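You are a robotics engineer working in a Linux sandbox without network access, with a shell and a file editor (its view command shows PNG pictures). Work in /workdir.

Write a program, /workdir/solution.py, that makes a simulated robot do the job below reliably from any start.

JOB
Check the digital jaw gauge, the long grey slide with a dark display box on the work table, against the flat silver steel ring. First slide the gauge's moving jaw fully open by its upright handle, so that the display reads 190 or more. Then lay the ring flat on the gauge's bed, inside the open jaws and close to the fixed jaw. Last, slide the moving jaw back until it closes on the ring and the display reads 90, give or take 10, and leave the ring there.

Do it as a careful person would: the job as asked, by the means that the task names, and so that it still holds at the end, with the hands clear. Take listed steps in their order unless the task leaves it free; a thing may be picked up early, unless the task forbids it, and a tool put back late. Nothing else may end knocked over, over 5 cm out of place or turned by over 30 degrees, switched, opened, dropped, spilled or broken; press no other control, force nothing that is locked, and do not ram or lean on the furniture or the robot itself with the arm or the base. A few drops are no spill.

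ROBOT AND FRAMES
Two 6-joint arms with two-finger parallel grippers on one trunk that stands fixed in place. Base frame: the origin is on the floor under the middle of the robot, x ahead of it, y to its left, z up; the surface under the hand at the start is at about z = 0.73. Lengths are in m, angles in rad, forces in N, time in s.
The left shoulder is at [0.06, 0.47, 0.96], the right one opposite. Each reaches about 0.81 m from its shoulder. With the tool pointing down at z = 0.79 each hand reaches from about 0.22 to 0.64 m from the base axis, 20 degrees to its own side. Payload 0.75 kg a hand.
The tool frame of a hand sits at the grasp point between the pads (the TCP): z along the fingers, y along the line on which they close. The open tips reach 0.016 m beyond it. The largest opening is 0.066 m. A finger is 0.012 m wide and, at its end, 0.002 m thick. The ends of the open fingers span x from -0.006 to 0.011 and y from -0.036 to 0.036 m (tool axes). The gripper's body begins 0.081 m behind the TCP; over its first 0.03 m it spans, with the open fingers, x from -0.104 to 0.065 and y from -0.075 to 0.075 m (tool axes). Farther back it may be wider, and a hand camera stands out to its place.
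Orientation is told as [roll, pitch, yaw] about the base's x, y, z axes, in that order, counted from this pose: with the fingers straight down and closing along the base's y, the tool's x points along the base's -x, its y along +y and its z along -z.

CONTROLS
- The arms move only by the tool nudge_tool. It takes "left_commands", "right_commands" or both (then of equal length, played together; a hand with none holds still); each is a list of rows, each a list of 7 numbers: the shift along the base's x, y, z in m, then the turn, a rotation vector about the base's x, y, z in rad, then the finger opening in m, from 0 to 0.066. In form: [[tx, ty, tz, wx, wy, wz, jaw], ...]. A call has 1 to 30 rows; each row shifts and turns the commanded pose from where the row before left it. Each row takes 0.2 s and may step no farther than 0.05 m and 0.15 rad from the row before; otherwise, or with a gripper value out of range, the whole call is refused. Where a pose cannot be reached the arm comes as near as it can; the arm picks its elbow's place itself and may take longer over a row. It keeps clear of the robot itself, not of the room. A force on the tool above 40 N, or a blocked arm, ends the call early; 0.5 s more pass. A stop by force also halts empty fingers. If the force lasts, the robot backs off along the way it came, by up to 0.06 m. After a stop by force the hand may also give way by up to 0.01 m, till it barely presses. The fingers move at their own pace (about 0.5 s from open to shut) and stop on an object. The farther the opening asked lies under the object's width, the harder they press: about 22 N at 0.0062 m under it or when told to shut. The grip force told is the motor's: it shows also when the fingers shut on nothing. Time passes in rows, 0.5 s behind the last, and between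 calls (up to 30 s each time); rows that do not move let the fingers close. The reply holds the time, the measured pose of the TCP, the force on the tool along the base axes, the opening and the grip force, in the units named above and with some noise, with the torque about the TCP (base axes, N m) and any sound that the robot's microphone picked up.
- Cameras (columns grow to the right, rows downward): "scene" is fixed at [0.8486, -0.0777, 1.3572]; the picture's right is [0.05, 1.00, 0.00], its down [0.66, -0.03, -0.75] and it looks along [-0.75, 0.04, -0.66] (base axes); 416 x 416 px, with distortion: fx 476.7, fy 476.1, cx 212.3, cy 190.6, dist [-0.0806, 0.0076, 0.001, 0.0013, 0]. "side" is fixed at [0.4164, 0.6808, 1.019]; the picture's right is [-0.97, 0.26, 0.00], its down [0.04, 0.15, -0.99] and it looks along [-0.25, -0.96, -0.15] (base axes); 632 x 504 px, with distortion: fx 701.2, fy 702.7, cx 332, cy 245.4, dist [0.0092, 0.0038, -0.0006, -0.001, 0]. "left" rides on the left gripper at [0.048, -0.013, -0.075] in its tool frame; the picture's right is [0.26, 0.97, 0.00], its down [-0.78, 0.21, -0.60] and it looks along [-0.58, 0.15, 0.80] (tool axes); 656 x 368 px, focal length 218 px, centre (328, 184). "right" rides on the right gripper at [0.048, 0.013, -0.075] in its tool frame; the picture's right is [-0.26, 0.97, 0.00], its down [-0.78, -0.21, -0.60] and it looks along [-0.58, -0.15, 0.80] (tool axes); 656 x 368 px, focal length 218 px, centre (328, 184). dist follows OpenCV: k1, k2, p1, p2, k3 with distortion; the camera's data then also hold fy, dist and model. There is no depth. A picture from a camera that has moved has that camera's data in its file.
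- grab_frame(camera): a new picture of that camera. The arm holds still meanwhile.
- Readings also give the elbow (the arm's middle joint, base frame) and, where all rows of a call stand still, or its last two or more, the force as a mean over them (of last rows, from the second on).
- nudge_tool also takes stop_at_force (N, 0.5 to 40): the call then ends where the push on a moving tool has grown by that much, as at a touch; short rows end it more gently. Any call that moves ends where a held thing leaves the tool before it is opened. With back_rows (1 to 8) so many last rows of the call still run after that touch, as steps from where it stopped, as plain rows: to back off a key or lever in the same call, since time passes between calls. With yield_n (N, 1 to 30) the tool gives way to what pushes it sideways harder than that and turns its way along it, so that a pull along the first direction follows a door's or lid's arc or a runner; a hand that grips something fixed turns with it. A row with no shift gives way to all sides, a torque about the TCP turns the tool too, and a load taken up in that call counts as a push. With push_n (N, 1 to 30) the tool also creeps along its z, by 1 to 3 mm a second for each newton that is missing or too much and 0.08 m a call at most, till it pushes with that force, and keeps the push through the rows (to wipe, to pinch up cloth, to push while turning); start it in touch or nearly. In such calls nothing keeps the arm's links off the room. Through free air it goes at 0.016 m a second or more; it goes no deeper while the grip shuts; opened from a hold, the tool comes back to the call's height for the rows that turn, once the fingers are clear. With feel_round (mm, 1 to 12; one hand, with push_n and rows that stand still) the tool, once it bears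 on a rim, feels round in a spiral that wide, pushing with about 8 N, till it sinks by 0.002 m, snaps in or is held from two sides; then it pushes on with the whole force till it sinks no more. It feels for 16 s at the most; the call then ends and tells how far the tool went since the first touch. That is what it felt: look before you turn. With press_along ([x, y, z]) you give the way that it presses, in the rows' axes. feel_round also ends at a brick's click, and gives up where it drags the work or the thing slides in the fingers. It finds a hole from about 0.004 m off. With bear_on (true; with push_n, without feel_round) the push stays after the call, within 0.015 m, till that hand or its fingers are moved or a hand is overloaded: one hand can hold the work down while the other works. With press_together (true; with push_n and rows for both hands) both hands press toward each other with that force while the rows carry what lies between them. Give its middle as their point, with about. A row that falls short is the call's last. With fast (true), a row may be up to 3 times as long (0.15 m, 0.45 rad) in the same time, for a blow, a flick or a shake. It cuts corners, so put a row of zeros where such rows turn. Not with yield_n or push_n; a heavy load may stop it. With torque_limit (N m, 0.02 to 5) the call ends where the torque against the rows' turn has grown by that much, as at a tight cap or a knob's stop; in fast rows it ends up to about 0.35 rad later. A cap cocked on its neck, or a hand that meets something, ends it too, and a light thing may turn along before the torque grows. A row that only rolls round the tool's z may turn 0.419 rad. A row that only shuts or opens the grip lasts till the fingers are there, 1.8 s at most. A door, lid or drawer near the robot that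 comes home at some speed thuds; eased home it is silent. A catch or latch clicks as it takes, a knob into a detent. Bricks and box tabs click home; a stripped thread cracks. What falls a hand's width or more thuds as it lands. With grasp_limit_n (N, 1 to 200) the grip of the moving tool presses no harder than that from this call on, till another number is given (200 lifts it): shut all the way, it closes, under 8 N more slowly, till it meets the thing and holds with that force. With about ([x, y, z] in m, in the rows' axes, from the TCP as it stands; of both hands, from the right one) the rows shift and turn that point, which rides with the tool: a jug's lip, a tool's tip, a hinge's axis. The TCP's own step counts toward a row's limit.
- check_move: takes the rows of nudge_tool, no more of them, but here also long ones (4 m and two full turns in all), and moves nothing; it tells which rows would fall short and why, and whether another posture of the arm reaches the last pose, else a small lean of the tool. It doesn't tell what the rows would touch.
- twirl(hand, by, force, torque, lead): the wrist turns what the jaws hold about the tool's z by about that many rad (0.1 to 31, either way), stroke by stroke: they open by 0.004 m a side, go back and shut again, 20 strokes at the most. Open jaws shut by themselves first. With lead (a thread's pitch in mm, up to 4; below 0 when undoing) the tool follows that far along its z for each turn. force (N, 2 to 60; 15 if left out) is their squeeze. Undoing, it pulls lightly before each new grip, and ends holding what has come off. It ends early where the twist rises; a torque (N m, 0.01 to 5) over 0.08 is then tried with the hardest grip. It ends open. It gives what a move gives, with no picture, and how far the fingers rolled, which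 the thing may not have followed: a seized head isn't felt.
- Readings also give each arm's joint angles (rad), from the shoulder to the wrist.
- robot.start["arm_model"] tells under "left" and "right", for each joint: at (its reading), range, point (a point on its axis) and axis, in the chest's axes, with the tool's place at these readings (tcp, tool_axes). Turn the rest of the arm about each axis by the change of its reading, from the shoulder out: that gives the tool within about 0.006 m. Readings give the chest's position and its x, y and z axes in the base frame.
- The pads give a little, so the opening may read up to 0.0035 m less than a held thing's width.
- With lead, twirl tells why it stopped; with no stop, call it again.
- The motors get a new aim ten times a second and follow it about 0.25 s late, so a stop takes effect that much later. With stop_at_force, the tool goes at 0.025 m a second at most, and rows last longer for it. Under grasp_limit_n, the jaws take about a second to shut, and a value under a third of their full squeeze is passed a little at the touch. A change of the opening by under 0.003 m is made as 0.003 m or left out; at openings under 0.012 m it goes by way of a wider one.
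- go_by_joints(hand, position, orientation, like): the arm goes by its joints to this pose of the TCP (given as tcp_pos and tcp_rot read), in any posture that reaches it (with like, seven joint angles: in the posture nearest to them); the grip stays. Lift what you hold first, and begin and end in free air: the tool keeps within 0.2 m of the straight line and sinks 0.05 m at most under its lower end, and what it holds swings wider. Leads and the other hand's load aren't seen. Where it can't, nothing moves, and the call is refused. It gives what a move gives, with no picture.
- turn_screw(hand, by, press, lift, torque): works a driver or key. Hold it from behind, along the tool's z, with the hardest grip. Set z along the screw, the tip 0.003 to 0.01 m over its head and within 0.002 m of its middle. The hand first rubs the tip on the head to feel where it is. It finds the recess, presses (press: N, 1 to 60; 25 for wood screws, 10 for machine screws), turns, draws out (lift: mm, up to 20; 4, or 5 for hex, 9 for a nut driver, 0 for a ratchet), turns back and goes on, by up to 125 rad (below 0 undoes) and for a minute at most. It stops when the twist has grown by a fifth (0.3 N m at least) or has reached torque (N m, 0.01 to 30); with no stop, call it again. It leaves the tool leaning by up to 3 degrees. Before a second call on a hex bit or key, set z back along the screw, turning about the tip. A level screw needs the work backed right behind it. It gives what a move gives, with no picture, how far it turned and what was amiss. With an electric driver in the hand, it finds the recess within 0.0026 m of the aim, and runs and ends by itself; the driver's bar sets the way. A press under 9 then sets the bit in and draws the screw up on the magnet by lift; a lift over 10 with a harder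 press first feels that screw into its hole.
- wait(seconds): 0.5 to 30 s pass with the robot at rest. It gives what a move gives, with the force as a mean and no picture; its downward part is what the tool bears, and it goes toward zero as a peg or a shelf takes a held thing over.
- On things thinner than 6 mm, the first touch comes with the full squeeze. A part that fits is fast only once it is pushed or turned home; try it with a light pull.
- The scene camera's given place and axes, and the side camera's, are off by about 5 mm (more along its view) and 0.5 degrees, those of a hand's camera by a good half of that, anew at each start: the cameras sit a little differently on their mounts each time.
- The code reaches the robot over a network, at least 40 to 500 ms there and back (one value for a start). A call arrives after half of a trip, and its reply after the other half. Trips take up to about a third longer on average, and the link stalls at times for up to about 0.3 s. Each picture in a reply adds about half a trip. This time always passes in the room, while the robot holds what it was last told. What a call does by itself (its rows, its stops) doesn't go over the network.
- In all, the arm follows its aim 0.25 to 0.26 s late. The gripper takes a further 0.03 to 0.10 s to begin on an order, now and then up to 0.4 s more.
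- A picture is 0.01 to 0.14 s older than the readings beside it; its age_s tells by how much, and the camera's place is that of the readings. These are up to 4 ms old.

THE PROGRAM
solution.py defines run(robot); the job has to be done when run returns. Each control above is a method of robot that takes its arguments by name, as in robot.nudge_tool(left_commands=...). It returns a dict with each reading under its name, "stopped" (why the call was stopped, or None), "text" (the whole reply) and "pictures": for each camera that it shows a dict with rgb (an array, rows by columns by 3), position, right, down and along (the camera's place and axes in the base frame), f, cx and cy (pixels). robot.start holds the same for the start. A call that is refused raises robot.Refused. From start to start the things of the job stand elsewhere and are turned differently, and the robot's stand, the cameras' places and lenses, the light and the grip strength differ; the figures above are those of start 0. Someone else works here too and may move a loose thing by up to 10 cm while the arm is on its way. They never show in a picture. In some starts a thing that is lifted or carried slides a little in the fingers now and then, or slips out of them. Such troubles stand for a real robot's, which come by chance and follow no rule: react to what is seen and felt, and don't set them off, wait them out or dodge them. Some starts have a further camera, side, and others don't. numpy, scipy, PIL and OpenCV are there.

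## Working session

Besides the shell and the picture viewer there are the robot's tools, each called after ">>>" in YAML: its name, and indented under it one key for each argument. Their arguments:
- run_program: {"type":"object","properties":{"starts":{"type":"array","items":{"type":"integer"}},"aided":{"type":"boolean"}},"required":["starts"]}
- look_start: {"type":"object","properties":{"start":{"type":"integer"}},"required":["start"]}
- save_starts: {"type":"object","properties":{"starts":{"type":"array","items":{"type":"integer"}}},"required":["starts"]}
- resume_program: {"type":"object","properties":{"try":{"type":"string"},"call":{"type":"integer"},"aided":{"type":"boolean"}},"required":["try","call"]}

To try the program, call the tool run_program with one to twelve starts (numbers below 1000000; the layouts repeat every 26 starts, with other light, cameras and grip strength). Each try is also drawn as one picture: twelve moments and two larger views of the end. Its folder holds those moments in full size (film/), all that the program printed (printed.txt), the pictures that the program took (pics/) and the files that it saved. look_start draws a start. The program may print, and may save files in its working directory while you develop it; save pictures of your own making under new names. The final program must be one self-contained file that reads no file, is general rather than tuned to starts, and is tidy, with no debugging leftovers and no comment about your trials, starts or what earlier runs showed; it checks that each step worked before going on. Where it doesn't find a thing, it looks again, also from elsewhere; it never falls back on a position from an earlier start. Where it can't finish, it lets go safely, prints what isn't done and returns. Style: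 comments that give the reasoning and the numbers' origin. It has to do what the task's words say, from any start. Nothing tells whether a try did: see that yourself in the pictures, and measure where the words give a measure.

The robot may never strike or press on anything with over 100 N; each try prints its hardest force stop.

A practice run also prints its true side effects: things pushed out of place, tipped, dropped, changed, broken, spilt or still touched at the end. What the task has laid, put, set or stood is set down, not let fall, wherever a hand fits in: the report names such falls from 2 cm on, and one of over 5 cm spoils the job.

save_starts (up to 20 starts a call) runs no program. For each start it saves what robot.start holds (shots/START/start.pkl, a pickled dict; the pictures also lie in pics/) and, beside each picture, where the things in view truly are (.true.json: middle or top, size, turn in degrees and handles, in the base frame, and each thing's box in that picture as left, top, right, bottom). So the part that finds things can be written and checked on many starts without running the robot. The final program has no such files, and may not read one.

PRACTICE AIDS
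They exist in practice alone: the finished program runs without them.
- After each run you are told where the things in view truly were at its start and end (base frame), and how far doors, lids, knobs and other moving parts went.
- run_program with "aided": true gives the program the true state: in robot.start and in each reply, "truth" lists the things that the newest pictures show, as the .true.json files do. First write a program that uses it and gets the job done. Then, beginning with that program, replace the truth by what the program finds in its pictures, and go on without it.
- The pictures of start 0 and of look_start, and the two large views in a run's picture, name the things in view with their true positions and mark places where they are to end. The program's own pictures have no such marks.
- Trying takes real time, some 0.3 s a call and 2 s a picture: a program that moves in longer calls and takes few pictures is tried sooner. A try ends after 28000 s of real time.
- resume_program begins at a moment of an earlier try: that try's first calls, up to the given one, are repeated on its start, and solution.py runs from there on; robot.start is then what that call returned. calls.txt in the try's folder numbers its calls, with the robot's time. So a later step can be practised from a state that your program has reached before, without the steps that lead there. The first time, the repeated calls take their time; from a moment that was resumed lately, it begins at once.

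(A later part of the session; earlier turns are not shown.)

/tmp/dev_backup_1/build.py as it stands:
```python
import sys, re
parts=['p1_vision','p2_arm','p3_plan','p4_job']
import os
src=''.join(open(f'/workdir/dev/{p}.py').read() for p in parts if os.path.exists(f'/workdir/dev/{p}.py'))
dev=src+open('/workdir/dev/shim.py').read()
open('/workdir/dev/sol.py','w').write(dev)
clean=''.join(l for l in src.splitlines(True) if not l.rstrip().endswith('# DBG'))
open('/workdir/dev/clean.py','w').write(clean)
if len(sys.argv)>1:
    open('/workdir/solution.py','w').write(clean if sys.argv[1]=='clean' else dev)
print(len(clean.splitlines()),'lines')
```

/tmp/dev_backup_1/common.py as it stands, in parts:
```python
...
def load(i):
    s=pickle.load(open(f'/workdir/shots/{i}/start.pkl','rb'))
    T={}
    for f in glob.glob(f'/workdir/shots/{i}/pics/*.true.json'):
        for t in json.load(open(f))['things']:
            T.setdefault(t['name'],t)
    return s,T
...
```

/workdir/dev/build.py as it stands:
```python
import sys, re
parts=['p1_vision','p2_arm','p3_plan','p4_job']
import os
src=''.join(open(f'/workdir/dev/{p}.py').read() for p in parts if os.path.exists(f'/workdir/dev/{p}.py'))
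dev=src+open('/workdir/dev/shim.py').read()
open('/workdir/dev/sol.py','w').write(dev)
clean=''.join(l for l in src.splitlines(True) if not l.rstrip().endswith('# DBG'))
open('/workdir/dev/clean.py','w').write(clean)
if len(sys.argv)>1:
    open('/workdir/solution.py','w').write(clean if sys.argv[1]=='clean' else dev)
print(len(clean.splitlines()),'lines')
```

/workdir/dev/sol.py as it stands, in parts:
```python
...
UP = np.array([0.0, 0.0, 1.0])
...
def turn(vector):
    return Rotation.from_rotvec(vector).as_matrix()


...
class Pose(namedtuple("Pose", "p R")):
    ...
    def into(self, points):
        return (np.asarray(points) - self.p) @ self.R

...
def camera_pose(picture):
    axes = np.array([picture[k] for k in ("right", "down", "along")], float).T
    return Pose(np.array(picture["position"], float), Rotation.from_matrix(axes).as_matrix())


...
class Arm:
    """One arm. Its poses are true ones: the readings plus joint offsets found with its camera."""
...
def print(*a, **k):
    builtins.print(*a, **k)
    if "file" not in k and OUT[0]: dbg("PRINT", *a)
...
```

```bash
cd /workdir; python3 dev/build.py clean; python3 -m pyflakes solution.py 2>/dev/null; awk 'length>120' solution.py | head; grep -n "dbg\|DBG\|truth\|open(\|pickle" solution.py; sed -n '/def reach_ring/,/def drag/p;/def lay_ring/,/order of steps/p' solution.py; cp solution.py dev/final_a.py
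```

```text
1318 lines
    def reach_ring(self, arm, target, over_gauge):
        """Brings the open fingers to 6 mm before the pose target(0)."""
        if arm.angles_when_seen is None:
            # The ring alone does not tell how the hand is turned: look at the gauge first.
            arm.go(arm.within_reach(aloft(over_gauge)), FAST)
            self.align_on_gauge(arm)
        arm.opening = RING_OPENING
        arm.go(arm.within_reach(aloft(target(0))), FAST)
        self.align_on_ring(arm, self.see_gauge(arm))
        self.approach(arm, target, self.align_on_ring, (0.09, 0.04, 0.006))

    def draw_out(self, goal):
        """Under the slab there is no room for a grip, so the shut fingers hook the ring by its bore.

        They lean in from the open side, from where the camera sees under the slab.
        """
        arm, axes = self.arms[int(self.ring.p[1] < 0)], hand_axes(np.pi, 0.45)

        def over_bore(by):  # the tips at the height of the ring's top, 11 mm inside the bore's wall
            return backed(Pose(self.ring.p + [RING_INNER - 0.011, 0, 0] - axes @ FINGER_OUTLINE[1], axes), by)

        self.reach_ring(arm, over_bore, Pose(goal.p, HAND_DOWN))
        arm.set_opening(0.0)
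        hooked = over_bore(0).shifted(-0.012 * UP)
        arm.go(hooked, SLOW / 2, touching=True)
        # The hand straightens as it goes, to keep its body off the display box.
        arm.go(Pose(hooked.p + [0.05, 0, 0], hand_axes(np.pi, 0.25)), SLOW, touching=True)

    def grip_ring(self, move, goal):
        arm = move.arm

        def grip(by):
            return backed(ring_grip(self.ring, move.pick, move.side), by)

        self.reach_ring(arm, grip, ring_grip(goal, move.place, move.side))
        arm.go(grip(-0.001), SLOW, touching=True)
        arm.set_opening(0.0)
        self.held = arm.pose.inverse().times(self.ring)
        self.check_hold(arm)

    def drag(self, arm, point, axes, within):
    def lay_ring(self):
        goal = Pose(self.gauge.out(LAID), np.eye(3))
        self.gap_doubt = 0  # the jaw stays put, so it tells as much as the fixed parts
        if self.ring.p[0] < SLAB[1] + 0.035:  # nearer than that, no grip keeps 15 mm from the slab
            self.draw_out(goal)
            return
        # The toll grows with each slide, lest the ring be pushed to and fro.
        move = next_move(self.arms, self.gauge, self.gap, self.ring, goal, 1 + 3 * self.ring_slides)
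        within = 0.007 if lies_on_bed(self.ring, self.gauge) else 0.012
        self.grip_ring(move, goal)
        if move.lifted:
            self.carry(move)
        else:
            self.ring_slides += 1
            self.drag(move.arm, move.to.p, move.pick, within)

    # -------------------------------------------------------------------------- the order of steps
```

>>> run_program:
  starts: [182,183,184,185,186,187,188,189,190,191,192,193]

```text
start 182: the program ran to its end; ended at 429 s after 206 calls; force stops 1, the hardest at 40 N; side effects: none; picture: runs/033_start182/film.png
truly, at the start (base frame, m): sliding gauge jaw middle [0.449, -0.098, 0.782], slid to 0.19 (shut 0.0, open 0.2); ring gauge middle [0.234, 0.041, 0.739], turned -1.0 degrees; jaw gauge bed top [0.441, -0.067, 0.752], turned 103.0 degrees; aluminium blank middle [0.294, -0.268, 0.801], turned 90.0 degrees; nylon blank middle [0.317, -0.363, 0.801], turned 90.0 degrees; blank tray middle [0.364, -0.352, 0.745], turned 103.0 degrees; aluminium blank middle [0.339, -0.459, 0.801], turned 90.0 degrees; brass slug middle [0.616, -0.067, 0.75], turned 90.0 degrees; digital kitchen scale middle [0.325, 0.296, 0.739], turned 103.0 degrees; steel v-block middle [0.607, -0.336, 0.758], turned 107.0 degrees; stepped pin middle [0.529, 0.303, 0.792], turned 90.0 degrees; aluminium blank middle [0.611, 0.086, 0.793], turned 90.0 degrees; digital kitchen scale tare button middle [0.396, 0.369, 0.749], slid to -0.0 (shut 0.0, open 0.002); steel slug middle [0.702, -0.17, 0.755], turned 90.0 degrees; stepped pin middle [0.62, 0.221, 0.792], turned 90.0 degrees
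truly, at the end (base frame, m): sliding gauge jaw middle [0.43, -0.021, 0.782], slid to 0.1106 (shut 0.0, open 0.2); ring gauge middle [0.451, -0.075, 0.761], turned 20.0 degrees; jaw gauge bed top [0.441, -0.067, 0.752], turned 103.0 degrees; aluminium blank middle [0.339, -0.459, 0.801], turned 90.0 degrees; nylon blank middle [0.317, -0.363, 0.801], turned 90.0 degrees; rubber stamp middle [0.402, 0.54, 0.769], turned 103.0 degrees; digital kitchen scale tare button middle [0.396, 0.369, 0.749], slid to -0.0 (shut 0.0, open 0.002); aluminium blank middle [0.294, -0.268, 0.801], turned 90.0 degrees; digital kitchen scale middle [0.325, 0.296, 0.739], turned 103.0 degrees; blank tray middle [0.364, -0.352, 0.745], turned 103.0 degrees; chip brush middle [0.128, 0.393, 0.738], turned -177.0 degrees; green parts bin middle [0.416, -0.617, 0.765], turned 105.0 degrees; ink pad middle [0.341, 0.669, 0.738], turned 103.0 degrees; stepped pin middle [0.529, 0.303, 0.792], turned 90.0 degrees; marker pen middle [0.553, 0.596, 0.739], turned 163.0 degrees
truly, parts that move: sliding gauge jaw slides from 0 (shut) to 200 (open) mm: 190 at the start, -0 to 190.3 on the way, 110.6 at the end; digital kitchen scale tare button slides from 0 (shut) to 2 (open) mm: -0 at the start, -0 to -0 on the way, -0 at the end; small spray bottle trigger turns from 0 (shut) to 20 (open) degrees: -0 at the start, -0 to -0 on the way, -0 at the end
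Looking again, since the ring is not where it was
Looking again, since stopped in row 3 (left hand): the force on the tool passed its limit at 40 N (the readings are from after the stop); the commanded pose is now the measured one
Done: the jaw is closed on the ring, at a gap of 89 mm.

start 183: the program ran to its end; ended at 141 s after 100 calls; force stops 1, the hardest at 40 N; side effects: none; picture: runs/033_start183/film.png
truly, at the start (base frame, m): sliding gauge jaw middle [0.549, -0.248, 0.782], slid to 0.19 (shut 0.0, open 0.2); ring gauge middle [0.313, -0.145, 0.739], turned -179.0 degrees; jaw gauge bed top [0.541, -0.217, 0.752], turned 103.0 degrees; digital kitchen scale middle [0.425, 0.146, 0.739], turned 103.0 degrees; aluminium blank middle [0.394, -0.418, 0.801], turned 90.0 degrees; digital kitchen scale tare button middle [0.496, 0.219, 0.749], slid to -0.0 (shut 0.0, open 0.002); chip brush middle [0.228, 0.244, 0.738], turned -177.0 degrees; stepped pin middle [0.629, 0.153, 0.792], turned 90.0 degrees; nylon blank middle [0.417, -0.513, 0.801], turned 90.0 degrees; stepped pin middle [0.72, 0.072, 0.792], turned 90.0 degrees; blank tray middle [0.465, -0.502, 0.745], turned 103.0 degrees; aluminium blank middle [0.711, -0.064, 0.793], turned 90.0 degrees; aluminium blank middle [0.439, -0.609, 0.801], turned 90.0 degrees
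truly, at the end (base frame, m): sliding gauge jaw middle [0.531, -0.173, 0.782], slid to 0.1131 (shut 0.0, open 0.2); ring gauge middle [0.542, -0.229, 0.761], turned 178.0 degrees; jaw gauge bed top [0.541, -0.217, 0.752], turned 103.0 degrees; aluminium blank middle [0.394, -0.418, 0.801], turned 90.0 degrees; nylon blank middle [0.417, -0.513, 0.801], turned 90.0 degrees; aluminium blank middle [0.439, -0.609, 0.801], turned 90.0 degrees; blank tray middle [0.465, -0.502, 0.745], turned 103.0 degrees; ink pad middle [0.44, 0.52, 0.738], turned 103.0 degrees; chip brush middle [0.228, 0.244, 0.738], turned -177.0 degrees
truly, parts that move: sliding gauge jaw slides from 0 (shut) to 200 (open) mm: 190 at the start, 0 to 190 on the way, 113.1 at the end; digital kitchen scale tare button slides from 0 (shut) to 2 (open) mm: -0 at the start, -0 to -0 on the way, -0 at the end; small spray bottle trigger turns from 0 (shut) to 20 (open) degrees: -0 at the start, -0 to -0 on the way, -0 at the end
Looking again, since stopped in row 5 (right hand): the force on the tool passed its limit at 40 N (the readings are from after the stop); the commanded pose is now the measured one
Done: the jaw is closed on the ring, at a gap of 87 mm.

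start 184: the program ran to its end; ended at 190 s after 122 calls; force stops 1, the hardest at 40 N; side effects: none; picture: runs/033_start184/film.png
truly, at the start (base frame, m): sliding gauge jaw middle [0.499, -0.148, 0.782], slid to 0.19 (shut 0.0, open 0.2); ring gauge middle [0.304, -0.074, 0.739], turned -179.0 degrees; jaw gauge bed top [0.491, -0.117, 0.752], turned 103.0 degrees; aluminium blank middle [0.344, -0.318, 0.801], turned 90.0 degrees; nylon blank middle [0.367, -0.413, 0.801], turned 90.0 degrees; aluminium blank middle [0.389, -0.509, 0.801], turned 90.0 degrees; blank tray middle [0.414, -0.402, 0.745], turned 103.0 degrees; digital kitchen scale middle [0.375, 0.246, 0.739], turned 103.0 degrees; aluminium blank middle [0.661, 0.036, 0.793], turned 90.0 degrees; stepped pin middle [0.579, 0.253, 0.792], turned 90.0 degrees; stepped pin middle [0.67, 0.171, 0.792], turned 90.0 degrees; digital kitchen scale tare button middle [0.446, 0.319, 0.749], slid to -0.0 (shut 0.0, open 0.002); steel v-block middle [0.657, -0.386, 0.758], turned 107.0 degrees; brass slug middle [0.666, -0.117, 0.75], turned 90.0 degrees; steel slug middle [0.752, -0.22, 0.755], turned 90.0 degrees; green parts bin middle [0.466, -0.667, 0.765], turned 105.0 degrees
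truly, at the end (base frame, m): sliding gauge jaw middle [0.481, -0.072, 0.782], slid to 0.1112 (shut 0.0, open 0.2); ring gauge middle [0.492, -0.128, 0.761], turned -176.0 degrees; jaw gauge bed top [0.491, -0.117, 0.752], turned 103.0 degrees; nylon blank middle [0.367, -0.413, 0.801], turned 90.0 degrees; aluminium blank middle [0.389, -0.509, 0.801], turned 90.0 degrees; aluminium blank middle [0.344, -0.318, 0.801], turned 90.0 degrees; blank tray middle [0.414, -0.402, 0.745], turned 103.0 degrees; rubber stamp middle [0.452, 0.49, 0.769], turned 103.0 degrees; chip brush middle [0.178, 0.343, 0.738], turned -177.0 degrees; ink pad middle [0.391, 0.619, 0.738], turned 103.0 degrees; digital kitchen scale tare button middle [0.446, 0.319, 0.749], slid to -0.0 (shut 0.0, open 0.002); green parts bin middle [0.466, -0.667, 0.765], turned 105.0 degrees; digital kitchen scale middle [0.375, 0.246, 0.739], turned 103.0 degrees
truly, parts that move: sliding gauge jaw slides from 0 (shut) to 200 (open) mm: 190 at the start, -0 to 190 on the way, 111.2 at the end; digital kitchen scale tare button slides from 0 (shut) to 2 (open) mm: -0 at the start, -0 to -0 on the way, -0 at the end; small spray bottle trigger turns from 0 (shut) to 20 (open) degrees: -0 at the start, -0 to -0 on the way, -0 at the end
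Looking again, since stopped in row 4 (right hand): the force on the tool passed its limit at 40 N (the readings are from after the stop); the commanded pose is now the measured one
Done: the jaw is closed on the ring, at a gap of 89 mm.

start 185: the program ran to its end; ended at 133 s after 97 calls; force stops 0; side effects: none; picture: runs/033_start185/film.png
truly, at the start (base frame, m): sliding gauge jaw middle [0.499, -0.148, 0.782], slid to 0.19 (shut 0.0, open 0.2); ring gauge middle [0.274, -0.126, 0.739], turned -89.0 degrees; jaw gauge bed top [0.491, -0.117, 0.752], turned 103.0 degrees; nylon blank middle [0.367, -0.413, 0.801], turned 90.0 degrees; aluminium blank middle [0.344, -0.318, 0.801], turned 90.0 degrees; aluminium blank middle [0.389, -0.509, 0.801], turned 90.0 degrees; blank tray middle [0.414, -0.402, 0.745], turned 103.0 degrees; steel v-block middle [0.657, -0.386, 0.758], turned 107.0 degrees; digital kitchen scale middle [0.375, 0.246, 0.739], turned 103.0 degrees; digital kitchen scale tare button middle [0.446, 0.319, 0.749], slid to -0.0 (shut 0.0, open 0.002); stepped pin middle [0.579, 0.253, 0.792], turned 90.0 degrees; green parts bin middle [0.466, -0.667, 0.765], turned 105.0 degrees; steel slug middle [0.752, -0.22, 0.755], turned 90.0 degrees; brass slug middle [0.666, -0.117, 0.75], turned 90.0 degrees; aluminium blank middle [0.661, 0.036, 0.793], turned 90.0 degrees; chip brush middle [0.178, 0.343, 0.738], turned -177.0 degrees
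truly, at the end (base frame, m): sliding gauge jaw middle [0.481, -0.071, 0.782], slid to 0.1109 (shut 0.0, open 0.2); ring gauge middle [0.495, -0.126, 0.761], turned -65.0 degrees; jaw gauge bed top [0.491, -0.117, 0.752], turned 103.0 degrees; nylon blank middle [0.367, -0.413, 0.801], turned 90.0 degrees; aluminium blank middle [0.389, -0.509, 0.801], turned 90.0 degrees; aluminium blank middle [0.344, -0.318, 0.801], turned 90.0 degrees; blank tray middle [0.414, -0.402, 0.745], turned 103.0 degrees; rubber stamp middle [0.452, 0.49, 0.769], turned 103.0 degrees; chip brush middle [0.178, 0.343, 0.738], turned -177.0 degrees; digital kitchen scale tare button middle [0.446, 0.319, 0.749], slid to -0.0 (shut 0.0, open 0.002); ink pad middle [0.391, 0.619, 0.738], turned 103.0 degrees; digital kitchen scale middle [0.375, 0.246, 0.739], turned 103.0 degrees; green parts bin middle [0.466, -0.667, 0.765], turned 105.0 degrees
truly, parts that move: sliding gauge jaw slides from 0 (shut) to 200 (open) mm: 190 at the start, -0 to 190 on the way, 110.9 at the end; digital kitchen scale tare button slides from 0 (shut) to 2 (open) mm: -0 at the start, -0 to -0 on the way, -0 at the end; small spray bottle trigger turns from 0 (shut) to 20 (open) degrees: -0 at the start, -0 to -0 on the way, -0 at the end
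Done: the jaw is closed on the ring, at a gap of 89 mm.

start 186: the program ran to its end; ended at 131 s after 98 calls; force stops 0; side effects: none; picture: runs/033_start186/film.png
truly, at the start (base frame, m): sliding gauge jaw middle [0.549, -0.248, 0.782], slid to 0.19 (shut 0.0, open 0.2); ring gauge middle [0.299, -0.12, 0.739], turned 90.0 degrees; jaw gauge bed top [0.541, -0.217, 0.752], turned 103.0 degrees; aluminium blank middle [0.394, -0.418, 0.801], turned 90.0 degrees; nylon blank middle [0.417, -0.513, 0.801], turned 90.0 degrees; digital kitchen scale middle [0.425, 0.146, 0.739], turned 103.0 degrees; blank tray middle [0.464, -0.502, 0.745], turned 103.0 degrees; aluminium blank middle [0.439, -0.609, 0.801], turned 90.0 degrees; digital kitchen scale tare button middle [0.496, 0.219, 0.749], slid to -0.0 (shut 0.0, open 0.002); chip brush middle [0.228, 0.243, 0.738], turned -177.0 degrees; stepped pin middle [0.629, 0.153, 0.792], turned 90.0 degrees; steel v-block middle [0.707, -0.486, 0.758], turned 107.0 degrees; brass slug middle [0.716, -0.217, 0.75], turned 90.0 degrees; aluminium blank middle [0.711, -0.064, 0.793], turned 90.0 degrees; steel slug middle [0.802, -0.32, 0.755], turned 90.0 degrees; stepped pin middle [0.72, 0.071, 0.792], turned 90.0 degrees
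truly, at the end (base frame, m): sliding gauge jaw middle [0.531, -0.173, 0.782], slid to 0.1123 (shut 0.0, open 0.2); ring gauge middle [0.545, -0.227, 0.761], turned 88.0 degrees; jaw gauge bed top [0.541, -0.217, 0.752], turned 103.0 degrees; aluminium blank middle [0.394, -0.418, 0.801], turned 90.0 degrees; nylon blank middle [0.417, -0.513, 0.801], turned 90.0 degrees; aluminium blank middle [0.439, -0.609, 0.801], turned 90.0 degrees; blank tray middle [0.464, -0.502, 0.745], turned 103.0 degrees; ink pad middle [0.441, 0.519, 0.738], turned 103.0 degrees; rubber stamp middle [0.502, 0.39, 0.769], turned 103.0 degrees; chip brush middle [0.228, 0.243, 0.738], turned -177.0 degrees; digital kitchen scale tare button middle [0.496, 0.219, 0.749], slid to -0.0 (shut 0.0, open 0.002)
truly, parts that move: sliding gauge jaw slides from 0 (shut) to 200 (open) mm: 190 at the start, -0 to 190 on the way, 112.3 at the end; digital kitchen scale tare button slides from 0 (shut) to 2 (open) mm: -0 at the start, -0 to -0 on the way, -0 at the end; small spray bottle trigger turns from 0 (shut) to 20 (open) degrees: -0 at the start, -0 to -0 on the way, -0 at the end
Done: the jaw is closed on the ring, at a gap of 87 mm.

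start 187: the program ran to its end; ended at 167 s after 101 calls; force stops 0; side effects: none; picture: runs/033_start187/film.png
truly, at the start (base frame, m): sliding gauge jaw middle [0.457, 0.318, 0.782], slid to 0.19 (shut 0.0, open 0.2); ring gauge middle [0.221, 0.237, 0.739], turned 46.0 degrees; jaw gauge bed top [0.43, 0.335, 0.752], turned 148.0 degrees; aluminium blank middle [0.468, 0.089, 0.801], turned 135.0 degrees; aluminium blank middle [0.442, 0.563, 0.793], turned 135.0 degrees; nylon blank middle [0.552, 0.038, 0.801], turned 135.0 degrees; stepped pin middle [0.353, 0.666, 0.792], turned 135.0 degrees; stepped pin middle [0.231, 0.659, 0.792], turned 135.0 degrees; blank tray middle [0.577, 0.079, 0.745], turned 148.0 degrees; digital kitchen scale middle [0.091, 0.51, 0.739], turned 148.0 degrees; brass slug middle [0.554, 0.459, 0.75], turned 135.0 degrees; aluminium blank middle [0.635, -0.014, 0.801], turned 135.0 degrees; small spray bottle trigger middle [0.346, 0.856, 0.91], turned to -0.0 degrees (shut 0.0, open 20.0); oil can middle [0.531, 0.742, 0.823], turned 135.0 degrees; small spray bottle middle [0.324, 0.878, 0.842], turned 135.0 degrees
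truly, at the end (base frame, m): sliding gauge jaw middle [0.392, 0.359, 0.782], slid to 0.1131 (shut 0.0, open 0.2); ring gauge middle [0.442, 0.332, 0.761], turned 163.0 degrees; jaw gauge bed top [0.43, 0.335, 0.752], turned 148.0 degrees; aluminium blank middle [0.442, 0.563, 0.793], turned 135.0 degrees; stepped pin middle [0.231, 0.659, 0.792], turned 135.0 degrees; stepped pin middle [0.353, 0.666, 0.792], turned 135.0 degrees; digital kitchen scale middle [0.091, 0.51, 0.739], turned 148.0 degrees; brass slug middle [0.554, 0.459, 0.75], turned 135.0 degrees
truly, parts that move: sliding gauge jaw slides from 0 (shut) to 200 (open) mm: 190 at the start, -0 to 190 on the way, 113.1 at the end; small spray bottle trigger turns from 0 (shut) to 20 (open) degrees: -0 at the start, -0 to -0 on the way, -0 at the end
Looking again, since the ring is not where it was
Done: the jaw is closed on the ring, at a gap of 87 mm.

start 188: the program ran to its end; ended at 154 s after 112 calls; force stops 0; side effects: none; picture: runs/033_start188/film.png
truly, at the start (base frame, m): sliding gauge jaw middle [0.449, -0.048, 0.782], slid to 0.19 (shut 0.0, open 0.2); ring gauge middle [0.273, 0.02, 0.739], turned 1.0 degrees; jaw gauge bed top [0.441, -0.017, 0.752], turned 103.0 degrees; aluminium blank middle [0.294, -0.218, 0.801], turned 90.0 degrees; aluminium blank middle [0.611, 0.136, 0.793], turned 90.0 degrees; digital kitchen scale middle [0.325, 0.346, 0.739], turned 103.0 degrees; stepped pin middle [0.529, 0.353, 0.792], turned 90.0 degrees; nylon blank middle [0.317, -0.313, 0.801], turned 90.0 degrees; stepped pin middle [0.62, 0.271, 0.792], turned 90.0 degrees; digital kitchen scale tare button middle [0.396, 0.419, 0.749], slid to -0.0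 (shut 0.0, open 0.002); brass slug middle [0.616, -0.017, 0.75], turned 90.0 degrees; blank tray middle [0.364, -0.302, 0.745], turned 103.0 degrees; aluminium blank middle [0.339, -0.409, 0.801], turned 90.0 degrees; steel v-block middle [0.607, -0.286, 0.758], turned 107.0 degrees
truly, at the end (base frame, m): sliding gauge jaw middle [0.431, 0.027, 0.782], slid to 0.1127 (shut 0.0, open 0.2); ring gauge middle [0.445, -0.028, 0.761], turned -1.0 degrees; jaw gauge bed top [0.441, -0.017, 0.752], turned 103.0 degrees; aluminium blank middle [0.339, -0.409, 0.801], turned 90.0 degrees; nylon blank middle [0.317, -0.313, 0.801], turned 90.0 degrees; digital kitchen scale tare button middle [0.396, 0.419, 0.749], slid to -0.0 (shut 0.0, open 0.002); green parts bin middle [0.416, -0.567, 0.765], turned 105.0 degrees; digital kitchen scale middle [0.325, 0.346, 0.739], turned 103.0 degrees; aluminium blank middle [0.294, -0.218, 0.801], turned 90.0 degrees; blank tray middle [0.364, -0.302, 0.745], turned 103.0 degrees; chip brush middle [0.128, 0.443, 0.738], turned -177.0 degrees; stepped pin middle [0.529, 0.353, 0.792], turned 90.0 degrees; marker pen middle [0.553, 0.646, 0.739], turned 163.0 degrees
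truly, parts that move: sliding gauge jaw slides from 0 (shut) to 200 (open) mm: 190 at the start, -0 to 190 on the way, 112.7 at the end; digital kitchen scale tare button slides from 0 (shut) to 2 (open) mm: -0 at the start, -0 to -0 on the way, -0 at the end
Done: the jaw is closed on the ring, at a gap of 88 mm.

start 189: the program ran to its end; ended at 196 s after 128 calls; force stops 0; side effects: none; picture: runs/033_start189/film.png
truly, at the start (base frame, m): sliding gauge jaw middle [0.549, -0.148, 0.782], slid to 0.19 (shut 0.0, open 0.2); ring gauge middle [0.276, -0.038, 0.739], turned -180.0 degrees; jaw gauge bed top [0.541, -0.117, 0.752], turned 103.0 degrees; aluminium blank middle [0.394, -0.318, 0.801], turned 90.0 degrees; digital kitchen scale middle [0.425, 0.246, 0.739], turned 103.0 degrees; nylon blank middle [0.417, -0.413, 0.801], turned 90.0 degrees; digital kitchen scale tare button middle [0.496, 0.319, 0.749], slid to -0.0 (shut 0.0, open 0.002); chip brush middle [0.228, 0.344, 0.738], turned -177.0 degrees; blank tray middle [0.465, -0.402, 0.745], turned 103.0 degrees; aluminium blank middle [0.439, -0.509, 0.801], turned 90.0 degrees; stepped pin middle [0.629, 0.253, 0.792], turned 90.0 degrees; aluminium blank middle [0.711, 0.036, 0.793], turned 90.0 degrees; stepped pin middle [0.72, 0.172, 0.792], turned 90.0 degrees
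truly, at the end (base frame, m): sliding gauge jaw middle [0.531, -0.071, 0.782], slid to 0.1113 (shut 0.0, open 0.2); ring gauge middle [0.542, -0.128, 0.761], turned -157.0 degrees; jaw gauge bed top [0.541, -0.117, 0.752], turned 103.0 degrees; nylon blank middle [0.417, -0.413, 0.801], turned 90.0 degrees; aluminium blank middle [0.439, -0.509, 0.801], turned 90.0 degrees; aluminium blank middle [0.394, -0.318, 0.801], turned 90.0 degrees; chip brush middle [0.228, 0.344, 0.738], turned -177.0 degrees; blank tray middle [0.465, -0.402, 0.745], turned 103.0 degrees; rubber stamp middle [0.501, 0.49, 0.769], turned 103.0 degrees; ink pad middle [0.44, 0.62, 0.738], turned 103.0 degrees; digital kitchen scale tare button middle [0.496, 0.319, 0.749], slid to -0.0 (shut 0.0, open 0.002); digital kitchen scale middle [0.425, 0.246, 0.739], turned 103.0 degrees; green parts bin middle [0.517, -0.667, 0.765], turned 105.0 degrees
truly, parts that move: sliding gauge jaw slides from 0 (shut) to 200 (open) mm: 190 at the start, -0 to 190 on the way, 111.3 at the end; digital kitchen scale tare button slides from 0 (shut) to 2 (open) mm: -0 at the start, -0 to -0 on the way, -0 at the end; small spray bottle trigger turns from 0 (shut) to 20 (open) degrees: -0 at the start, -0 to -0 on the way, -0 at the end
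Done: the jaw is closed on the ring, at a gap of 88 mm.

start 190: the program ran to its end; ended at 167 s after 108 calls; force stops 0; side effects: none; picture: runs/033_start190/film.png
truly, at the start (base frame, m): sliding gauge jaw middle [0.449, -0.048, 0.782], slid to 0.19 (shut 0.0, open 0.2); ring gauge middle [0.267, 0.037, 0.739], turned 90.0 degrees; jaw gauge bed top [0.441, -0.017, 0.752], turned 103.0 degrees; aluminium blank middle [0.294, -0.218, 0.801], turned 90.0 degrees; nylon blank middle [0.317, -0.313, 0.801], turned 90.0 degrees; blank tray middle [0.364, -0.302, 0.745], turned 103.0 degrees; aluminium blank middle [0.339, -0.409, 0.801], turned 90.0 degrees; digital kitchen scale middle [0.325, 0.346, 0.739], turned 103.0 degrees; brass slug middle [0.616, -0.017, 0.75], turned 90.0 degrees; steel v-block middle [0.607, -0.286, 0.758], turned 107.0 degrees; stepped pin middle [0.529, 0.353, 0.792], turned 90.0 degrees; aluminium blank middle [0.611, 0.136, 0.793], turned 90.0 degrees; digital kitchen scale tare button middle [0.396, 0.419, 0.749], slid to -0.0 (shut 0.0, open 0.002); stepped pin middle [0.62, 0.271, 0.792], turned 90.0 degrees; steel slug middle [0.702, -0.12, 0.755], turned 90.0 degrees
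truly, at the end (base frame, m): sliding gauge jaw middle [0.431, 0.027, 0.782], slid to 0.1131 (shut 0.0, open 0.2); ring gauge middle [0.443, -0.029, 0.761], turned 88.0 degrees; jaw gauge bed top [0.441, -0.017, 0.752], turned 103.0 degrees; aluminium blank middle [0.339, -0.409, 0.801], turned 90.0 degrees; nylon blank middle [0.317, -0.313, 0.801], turned 90.0 degrees; digital kitchen scale tare button middle [0.396, 0.419, 0.749], slid to -0.0 (shut 0.0, open 0.002); green parts bin middle [0.416, -0.567, 0.765], turned 105.0 degrees; rubber stamp middle [0.402, 0.59, 0.769], turned 103.0 degrees; digital kitchen scale middle [0.325, 0.346, 0.739], turned 103.0 degrees; aluminium blank middle [0.294, -0.218, 0.801], turned 90.0 degrees; blank tray middle [0.364, -0.302, 0.745], turned 103.0 degrees; chip brush middle [0.128, 0.443, 0.738], turned -177.0 degrees; stepped pin middle [0.529, 0.353, 0.792], turned 90.0 degrees; ink pad middle [0.341, 0.719, 0.738], turned 103.0 degrees; marker pen middle [0.553, 0.646, 0.739], turned 163.0 degrees
truly, parts that move: sliding gauge jaw slides from 0 (shut) to 200 (open) mm: 190 at the start, -0 to 190.3 on the way, 113.1 at the end; digital kitchen scale tare button slides from 0 (shut) to 2 (open) mm: -0 at the start, -0 to -0 on the way, -0 at the end
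Done: the jaw is closed on the ring, at a gap of 87 mm.

start 191: the program ran to its end; ended at 225 s after 131 calls; force stops 0; side effects: none; picture: runs/033_start191/film.png
truly, at the start (base frame, m): sliding gauge jaw middle [0.549, -0.148, 0.782], slid to 0.19 (shut 0.0, open 0.2); ring gauge middle [0.304, -0.012, 0.739], turned 91.0 degrees; jaw gauge bed top [0.541, -0.117, 0.752], turned 103.0 degrees; aluminium blank middle [0.394, -0.318, 0.801], turned 90.0 degrees; nylon blank middle [0.417, -0.413, 0.801], turned 90.0 degrees; digital kitchen scale middle [0.425, 0.246, 0.739], turned 103.0 degrees; blank tray middle [0.464, -0.402, 0.745], turned 103.0 degrees; chip brush middle [0.228, 0.343, 0.738], turned -177.0 degrees; digital kitchen scale tare button middle [0.496, 0.319, 0.749], slid to -0.0 (shut 0.0, open 0.002); aluminium blank middle [0.439, -0.509, 0.801], turned 90.0 degrees; stepped pin middle [0.629, 0.253, 0.792], turned 90.0 degrees; aluminium blank middle [0.711, 0.036, 0.793], turned 90.0 degrees; stepped pin middle [0.72, 0.171, 0.792], turned 90.0 degrees
truly, at the end (base frame, m): sliding gauge jaw middle [0.53, -0.071, 0.782], slid to 0.1105 (shut 0.0, open 0.2); ring gauge middle [0.55, -0.126, 0.761], turned 19.0 degrees; jaw gauge bed top [0.541, -0.117, 0.752], turned 103.0 degrees; nylon blank middle [0.417, -0.413, 0.801], turned 90.0 degrees; aluminium blank middle [0.439, -0.509, 0.801], turned 90.0 degrees; aluminium blank middle [0.394, -0.318, 0.801], turned 90.0 degrees; blank tray middle [0.464, -0.402, 0.745], turned 103.0 degrees; chip brush middle [0.228, 0.343, 0.738], turned -177.0 degrees; rubber stamp middle [0.502, 0.49, 0.769], turned 103.0 degrees; ink pad middle [0.441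, 0.619, 0.738], turned 103.0 degrees; digital kitchen scale tare button middle [0.496, 0.319, 0.749], slid to -0.0 (shut 0.0, open 0.002); green parts bin middle [0.516, -0.667, 0.765], turned 105.0 degrees; digital kitchen scale middle [0.425, 0.246, 0.739], turned 103.0 degrees
truly, parts that move: sliding gauge jaw slides from 0 (shut) to 200 (open) mm: 190 at the start, -0 to 190.3 on the way, 110.5 at the end; digital kitchen scale tare button slides from 0 (shut) to 2 (open) mm: -0 at the start, -0 to -0 on the way, -0 at the end; small spray bottle trigger turns from 0 (shut) to 20 (open) degrees: -0 at the start, -0 to -0 on the way, -0 at the end
Looking again, since the ring is not where it was
Done: the jaw is closed on the ring, at a gap of 90 mm.

start 192: the program ran to its end; ended at 198 s after 118 calls; force stops 0; side effects: none; picture: runs/033_start192/film.png
truly, at the start (base frame, m): sliding gauge jaw middle [0.499, -0.098, 0.782], slid to 0.19 (shut 0.0, open 0.2); ring gauge middle [0.244, -0.061, 0.739], turned -179.0 degrees; jaw gauge bed top [0.491, -0.067, 0.752], turned 103.0 degrees; aluminium blank middle [0.344, -0.268, 0.801], turned 90.0 degrees; nylon blank middle [0.367, -0.363, 0.801], turned 90.0 degrees; blank tray middle [0.414, -0.352, 0.745], turned 103.0 degrees; digital kitchen scale middle [0.375, 0.296, 0.739], turned 103.0 degrees; aluminium blank middle [0.389, -0.459, 0.801], turned 90.0 degrees; digital kitchen scale tare button middle [0.446, 0.369, 0.749], slid to -0.0 (shut 0.0, open 0.002); stepped pin middle [0.579, 0.303, 0.792], turned 90.0 degrees; aluminium blank middle [0.661, 0.086, 0.793], turned 90.0 degrees; stepped pin middle [0.67, 0.222, 0.792], turned 90.0 degrees; chip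 brush middle [0.178, 0.394, 0.738], turned -177.0 degrees; steel v-block middle [0.657, -0.336, 0.758], turned 107.0 degrees; brass slug middle [0.666, -0.067, 0.75], turned 90.0 degrees
truly, at the end (base frame, m): sliding gauge jaw middle [0.481, -0.021, 0.782], slid to 0.1109 (shut 0.0, open 0.2); ring gauge middle [0.495, -0.077, 0.761], turned -159.0 degrees; jaw gauge bed top [0.491, -0.067, 0.752], turned 103.0 degrees; aluminium blank middle [0.389, -0.459, 0.801], turned 90.0 degrees; nylon blank middle [0.367, -0.363, 0.801], turned 90.0 degrees; aluminium blank middle [0.344, -0.268, 0.801], turned 90.0 degrees; blank tray middle [0.414, -0.352, 0.745], turned 103.0 degrees; chip brush middle [0.178, 0.394, 0.738], turned -177.0 degrees; digital kitchen scale tare button middle [0.446, 0.369, 0.749], slid to -0.0 (shut 0.0, open 0.002); digital kitchen scale middle [0.375, 0.296, 0.739], turned 103.0 degrees; green parts bin middle [0.467, -0.617, 0.765], turned 105.0 degrees; stepped pin middle [0.579, 0.303, 0.792], turned 90.0 degrees
truly, parts that move: sliding gauge jaw slides from 0 (shut) to 200 (open) mm: 190 at the start, -0 to 191 on the way, 110.9 at the end; digital kitchen scale tare button slides from 0 (shut) to 2 (open) mm: -0 at the start, -0 to -0 on the way, -0 at the end
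Looking again, since the ring is not where it was
Done: the jaw is closed on the ring, at a gap of 90 mm.

start 193: the program ran to its end; ended at 237 s after 135 calls; force stops 0; side effects: none; picture: runs/033_start193/film.png
truly, at the start (base frame, m): sliding gauge jaw middle [0.549, -0.148, 0.782], slid to 0.19 (shut 0.0, open 0.2); ring gauge middle [0.305, -0.086, 0.739], turned -89.0 degrees; jaw gauge bed top [0.541, -0.117, 0.752], turned 103.0 degrees; digital kitchen scale middle [0.425, 0.246, 0.739], turned 103.0 degrees; aluminium blank middle [0.394, -0.318, 0.801], turned 90.0 degrees; digital kitchen scale tare button middle [0.496, 0.319, 0.749], slid to -0.0 (shut 0.0, open 0.002); stepped pin middle [0.629, 0.253, 0.792], turned 90.0 degrees; nylon blank middle [0.417, -0.413, 0.801], turned 90.0 degrees; aluminium blank middle [0.711, 0.036, 0.793], turned 90.0 degrees; stepped pin middle [0.72, 0.171, 0.792], turned 90.0 degrees; chip brush middle [0.228, 0.343, 0.738], turned -177.0 degrees; blank tray middle [0.464, -0.402, 0.745], turned 103.0 degrees; aluminium blank middle [0.439, -0.509, 0.801], turned 90.0 degrees; rubber stamp middle [0.502, 0.49, 0.769], turned 103.0 degrees; brass slug middle [0.716, -0.117, 0.75], turned 90.0 degrees
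truly, at the end (base frame, m): sliding gauge jaw middle [0.53, -0.07, 0.782], slid to 0.11 (shut 0.0, open 0.2); ring gauge middle [0.544, -0.127, 0.761], turned -77.0 degrees; jaw gauge bed top [0.541, -0.117, 0.752], turned 103.0 degrees; nylon blank middle [0.417, -0.413, 0.801], turned 90.0 degrees; aluminium blank middle [0.439, -0.509, 0.801], turned 90.0 degrees; aluminium blank middle [0.394, -0.318, 0.801], turned 90.0 degrees; chip brush middle [0.228, 0.343, 0.738], turned -177.0 degrees; blank tray middle [0.464, -0.402, 0.745], turned 103.0 degrees; rubber stamp middle [0.502, 0.49, 0.769], turned 103.0 degrees; ink pad middle [0.441, 0.619, 0.738], turned 103.0 degrees; digital kitchen scale tare button middle [0.496, 0.319, 0.749], slid to -0.0 (shut 0.0, open 0.002); digital kitchen scale middle [0.425, 0.246, 0.739], turned 103.0 degrees; green parts bin middle [0.516, -0.667, 0.765], turned 105.0 degrees
truly, parts that move: sliding gauge jaw slides from 0 (shut) to 200 (open) mm: 190 at the start, -0 to 191.5 on the way, 110 at the end; digital kitchen scale tare button slides from 0 (shut) to 2 (open) mm: -0 at the start, -0 to -0 on the way, -0 at the end; small spray bottle trigger turns from 0 (shut) to 20 (open) degrees: -0 at the start, -0 to -0 on the way, -0 at the end
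Done: the jaw is closed on the ring, at a gap of 90 mm.
```

View /workdir/runs/033_start182/film.png

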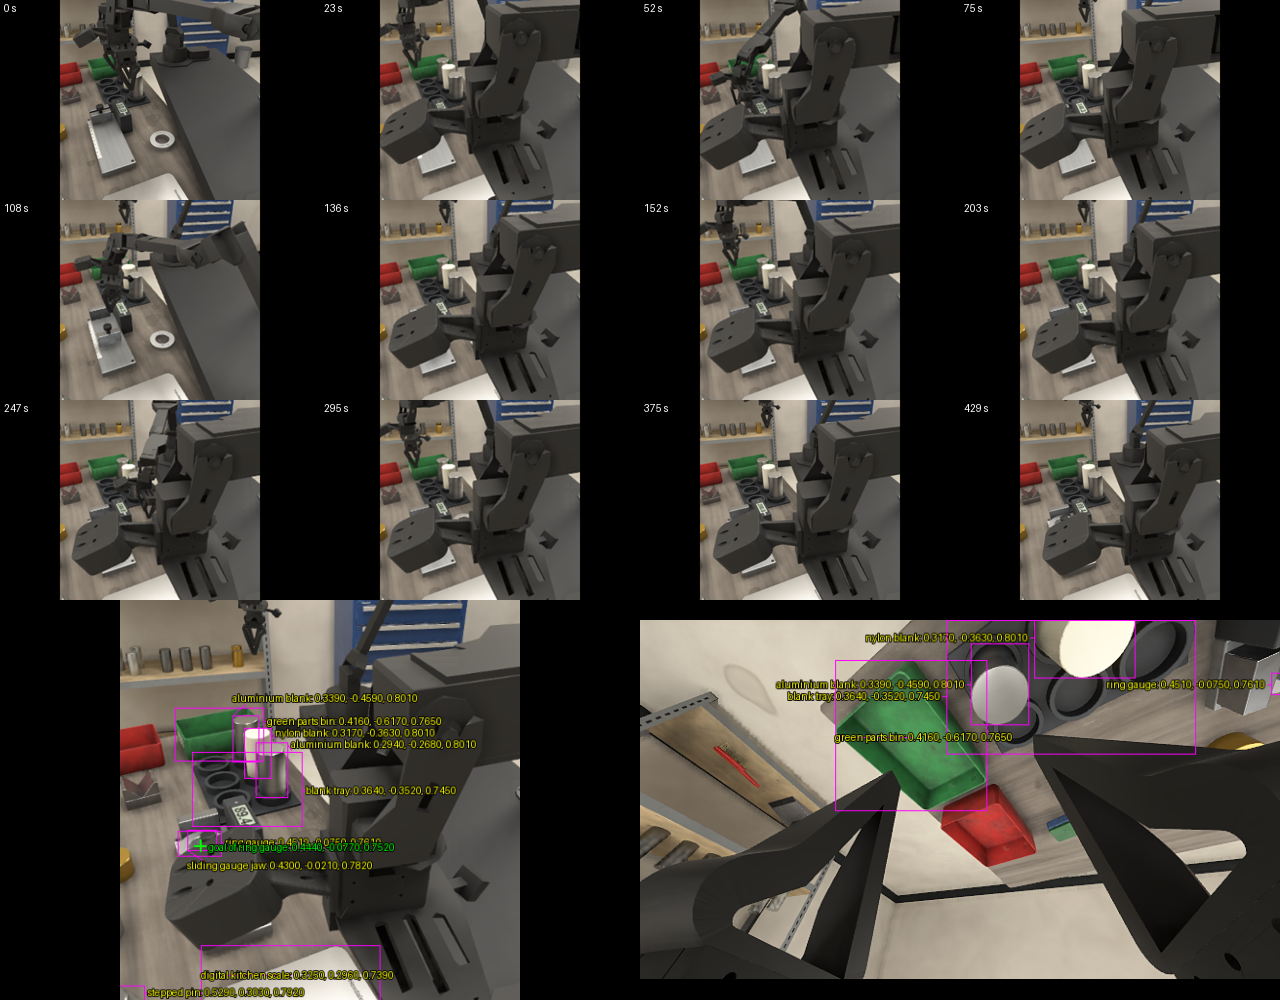

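```bash
cd /workdir; python3 - <<'E'
import cv2,glob,numpy as np
fs=sorted(glob.glob('/workdir/runs/033_start182/pics/*scene.png'))
print([f.split('/')[-1] for f in fs])
a=[cv2.imread(f)[130:400,30:400] for f in fs]
while len(a)%4: a.append(a[0]*0)
cv2.imwrite('/workdir/dev/a.png',np.vstack([np.hstack(a[i:i+4]) for i in range(0,len(a),4)]))
E
```

```text
['000_scene.png', '006_scene.png', '049_scene.png', '088_scene.png', '115_scene.png', '155_scene.png', '208_scene.png', '238_scene.png']
```

View /workdir/dev/a.png

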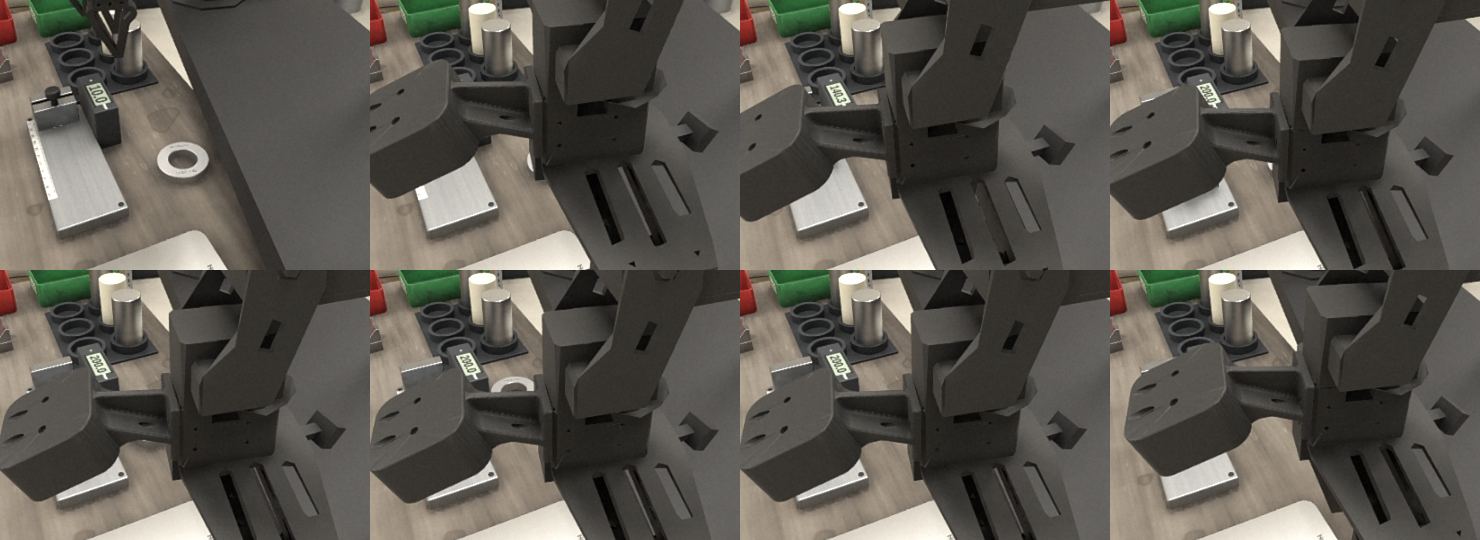

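```bash
cd /workdir; export OMP_NUM_THREADS=1; cat > dev/t39.py <<'E'
import glob,json,numpy as np,re
S={}
for f in glob.glob('/workdir/runs/*/pics/000_scene.json')+glob.glob('/workdir/shots/*/pics/*scene.json'):
    n=int(re.search(r'(?:start|shots/)(\d+)',f).group(1)); j=json.load(open(f)); j=j.get('camera',j)
    S[n]=(np.array(j['position']),np.array(j['along']))
print(len(S))
rows=sorted((round(np.degrees(np.arctan2(-a[1],-a[0]))),n,n%26,p.round(2).tolist(),round(np.degrees(np.arcsin(-a[2])))) for n,(p,a) in S.items())
print([r[0] for r in rows])
for r in rows:
    if abs(r[0])>45: print(r)
E
python3 dev/t39.py
```

```text
121
[-138, -137, -131, -42, -41, -38, -36, -34, -33, -33, -32, -31, -31, -30, -30, -30, -28, -28, -28, -27, -27, -27, -27, -25, -24, -24, -23, -22, -21, -21, -21, -19, -19, -19, -19, -17, -16, -15, -14, -13, -12, -12, -11, -9, -6, -5, -5, -4, -4, -4, -4, -3, -3, -3, -2, -1, 0, 0, 2, 2, 4, 5, 5, 5, 6, 6, 7, 8, 9, 10, 12, 12, 13, 14, 15, 16, 17, 18, 18, 18, 18, 20, 21, 21, 21, 23, 23, 24, 24, 24, 28, 29, 29, 30, 30, 33, 35, 37, 38, 39, 42, 43, 43, 44, 45, 45, 48, 49, 50, 51, 52, 55, 56, 56, 56, 56, 65, 67, 70, 78, 134]
(-138, 16, 16, [-0.07, -0.33, 1.48], 44)
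(-137, 116, 12, [-0.06, -0.33, 1.49], 46)
(-131, 49, 23, [-0.04, -0.35, 1.52], 48)
(48, 61, 9, [0.74, 0.37, 1.41], 43)
(49, 33, 7, [0.74, 0.4, 1.4], 40)
(50, 169, 13, [0.73, 0.45, 1.28], 31)
(51, 34, 8, [0.68, 0.49, 1.36], 37)
(52, 2, 2, [0.67, 0.38, 1.41], 43)
(55, 9, 9, [0.65, 0.29, 1.54], 56)
(56, 26, 0, [0.58, 0.48, 1.36], 39)
(56, 68, 16, [0.68, 0.5, 1.32], 34)
(56, 125, 21, [0.74, 0.55, 1.78], 51)
(56, 189, 7, [0.69, 0.34, 1.46], 46)
(65, 23, 23, [0.66, 0.84, 1.47], 31)
(67, 47, 21, [0.56, 0.52, 1.4], 39)
(70, 69, 17, [0.46, 0.59, 1.35], 37)
(78, 182, 0, [0.35, 0.62, 1.29], 30)
(134, 154, 24, [-0.04, 0.32, 1.53], 51)
```

```bash
cd /workdir; export OMP_NUM_THREADS=1; cat > dev/t40.py <<'E'
import sys; sys.path.insert(0,'/workdir/dev')
import glob,json,numpy as np,re
from common import load
from sol import *
import sol
sol.dbg=lambda *a:None
class R: pass
s,T=load(8); rb=R(); rb.start=s
arms=[Arm(rb,n,[]) for n in('left','right')]
print(arms[0].points[:2])
S={}
for f in glob.glob('/workdir/runs/*/pics/000_scene.json')+glob.glob('/workdir/shots/*/pics/*scene.json'):
    n=int(re.search(r'(?:start|shots/)(\d+)',f).group(1)); j=json.load(open(f)); j=j.get('camera',j)
    S[n]=camera_pose(j)
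rows=[]
for n,c in S.items():
    for arm in arms:
        d=[]
        for a in (0,0.6,1.1):
            sw=turn(-np.sign(arm.points[0,1])*a*UP); p=arm.points[0]+sw@(arm.points[1]-arm.points[0]+[0.24,0,0.09])
            d.append(np.linalg.norm(c.into(p+0.12*UP)[:2]))
        rows.append((np.round(d,2).tolist(),n,arm.name,p.round(2).tolist()))
for r in sorted(rows)[:12]: print(r)
E
python3 dev/t40.py; python3 - <<'E'
import cv2,glob,numpy as np
a=[]
for s in (69,47,125,26,169,34,154,116):
    d=sorted(glob.glob(f'/workdir/runs/*_start{s}'))[-1]
    fs=sorted(glob.glob(d+'/pics/*scene.png')); a.append(cv2.resize(cv2.imread(fs[min(1,len(fs)-1)]),(300,300))); cv2.putText(a[-1],str(s),(5,20),0,0.7,(0,255,255),2)
cv2.imwrite('/workdir/dev/a.png',np.vstack([np.hstack(a[i:i+4]) for i in range(0,len(a),4)]))
E
```

```text
[[0.0601 0.47   0.912 ]
 [0.0601 0.47   0.96  ]]
([0.03, 0.06, 0.14], 182, 'left', [0.17, 0.26, 1.05])
([0.12, 0.11, 0.19], 69, 'left', [0.17, 0.26, 1.05])
([0.17, 0.17, 0.23], 23, 'left', [0.17, 0.26, 1.05])
([0.2, 0.23, 0.3], 109, 'left', [0.17, 0.26, 1.05])
([0.22, 0.18, 0.25], 135, 'left', [0.17, 0.26, 1.05])
([0.22, 0.24, 0.31], 5, 'left', [0.17, 0.26, 1.05])
([0.23, 0.19, 0.25], 26, 'left', [0.17, 0.26, 1.05])
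([0.24, 0.21, 0.27], 47, 'left', [0.17, 0.26, 1.05])
([0.24, 0.21, 0.28], 57, 'left', [0.17, 0.26, 1.05])
([0.25, 0.2, 0.26], 161, 'left', [0.17, 0.26, 1.05])
([0.28, 0.24, 0.29], 34, 'left', [0.17, 0.26, 1.05])
([0.3, 0.27, 0.32], 68, 'left', [0.17, 0.26, 1.05])
```

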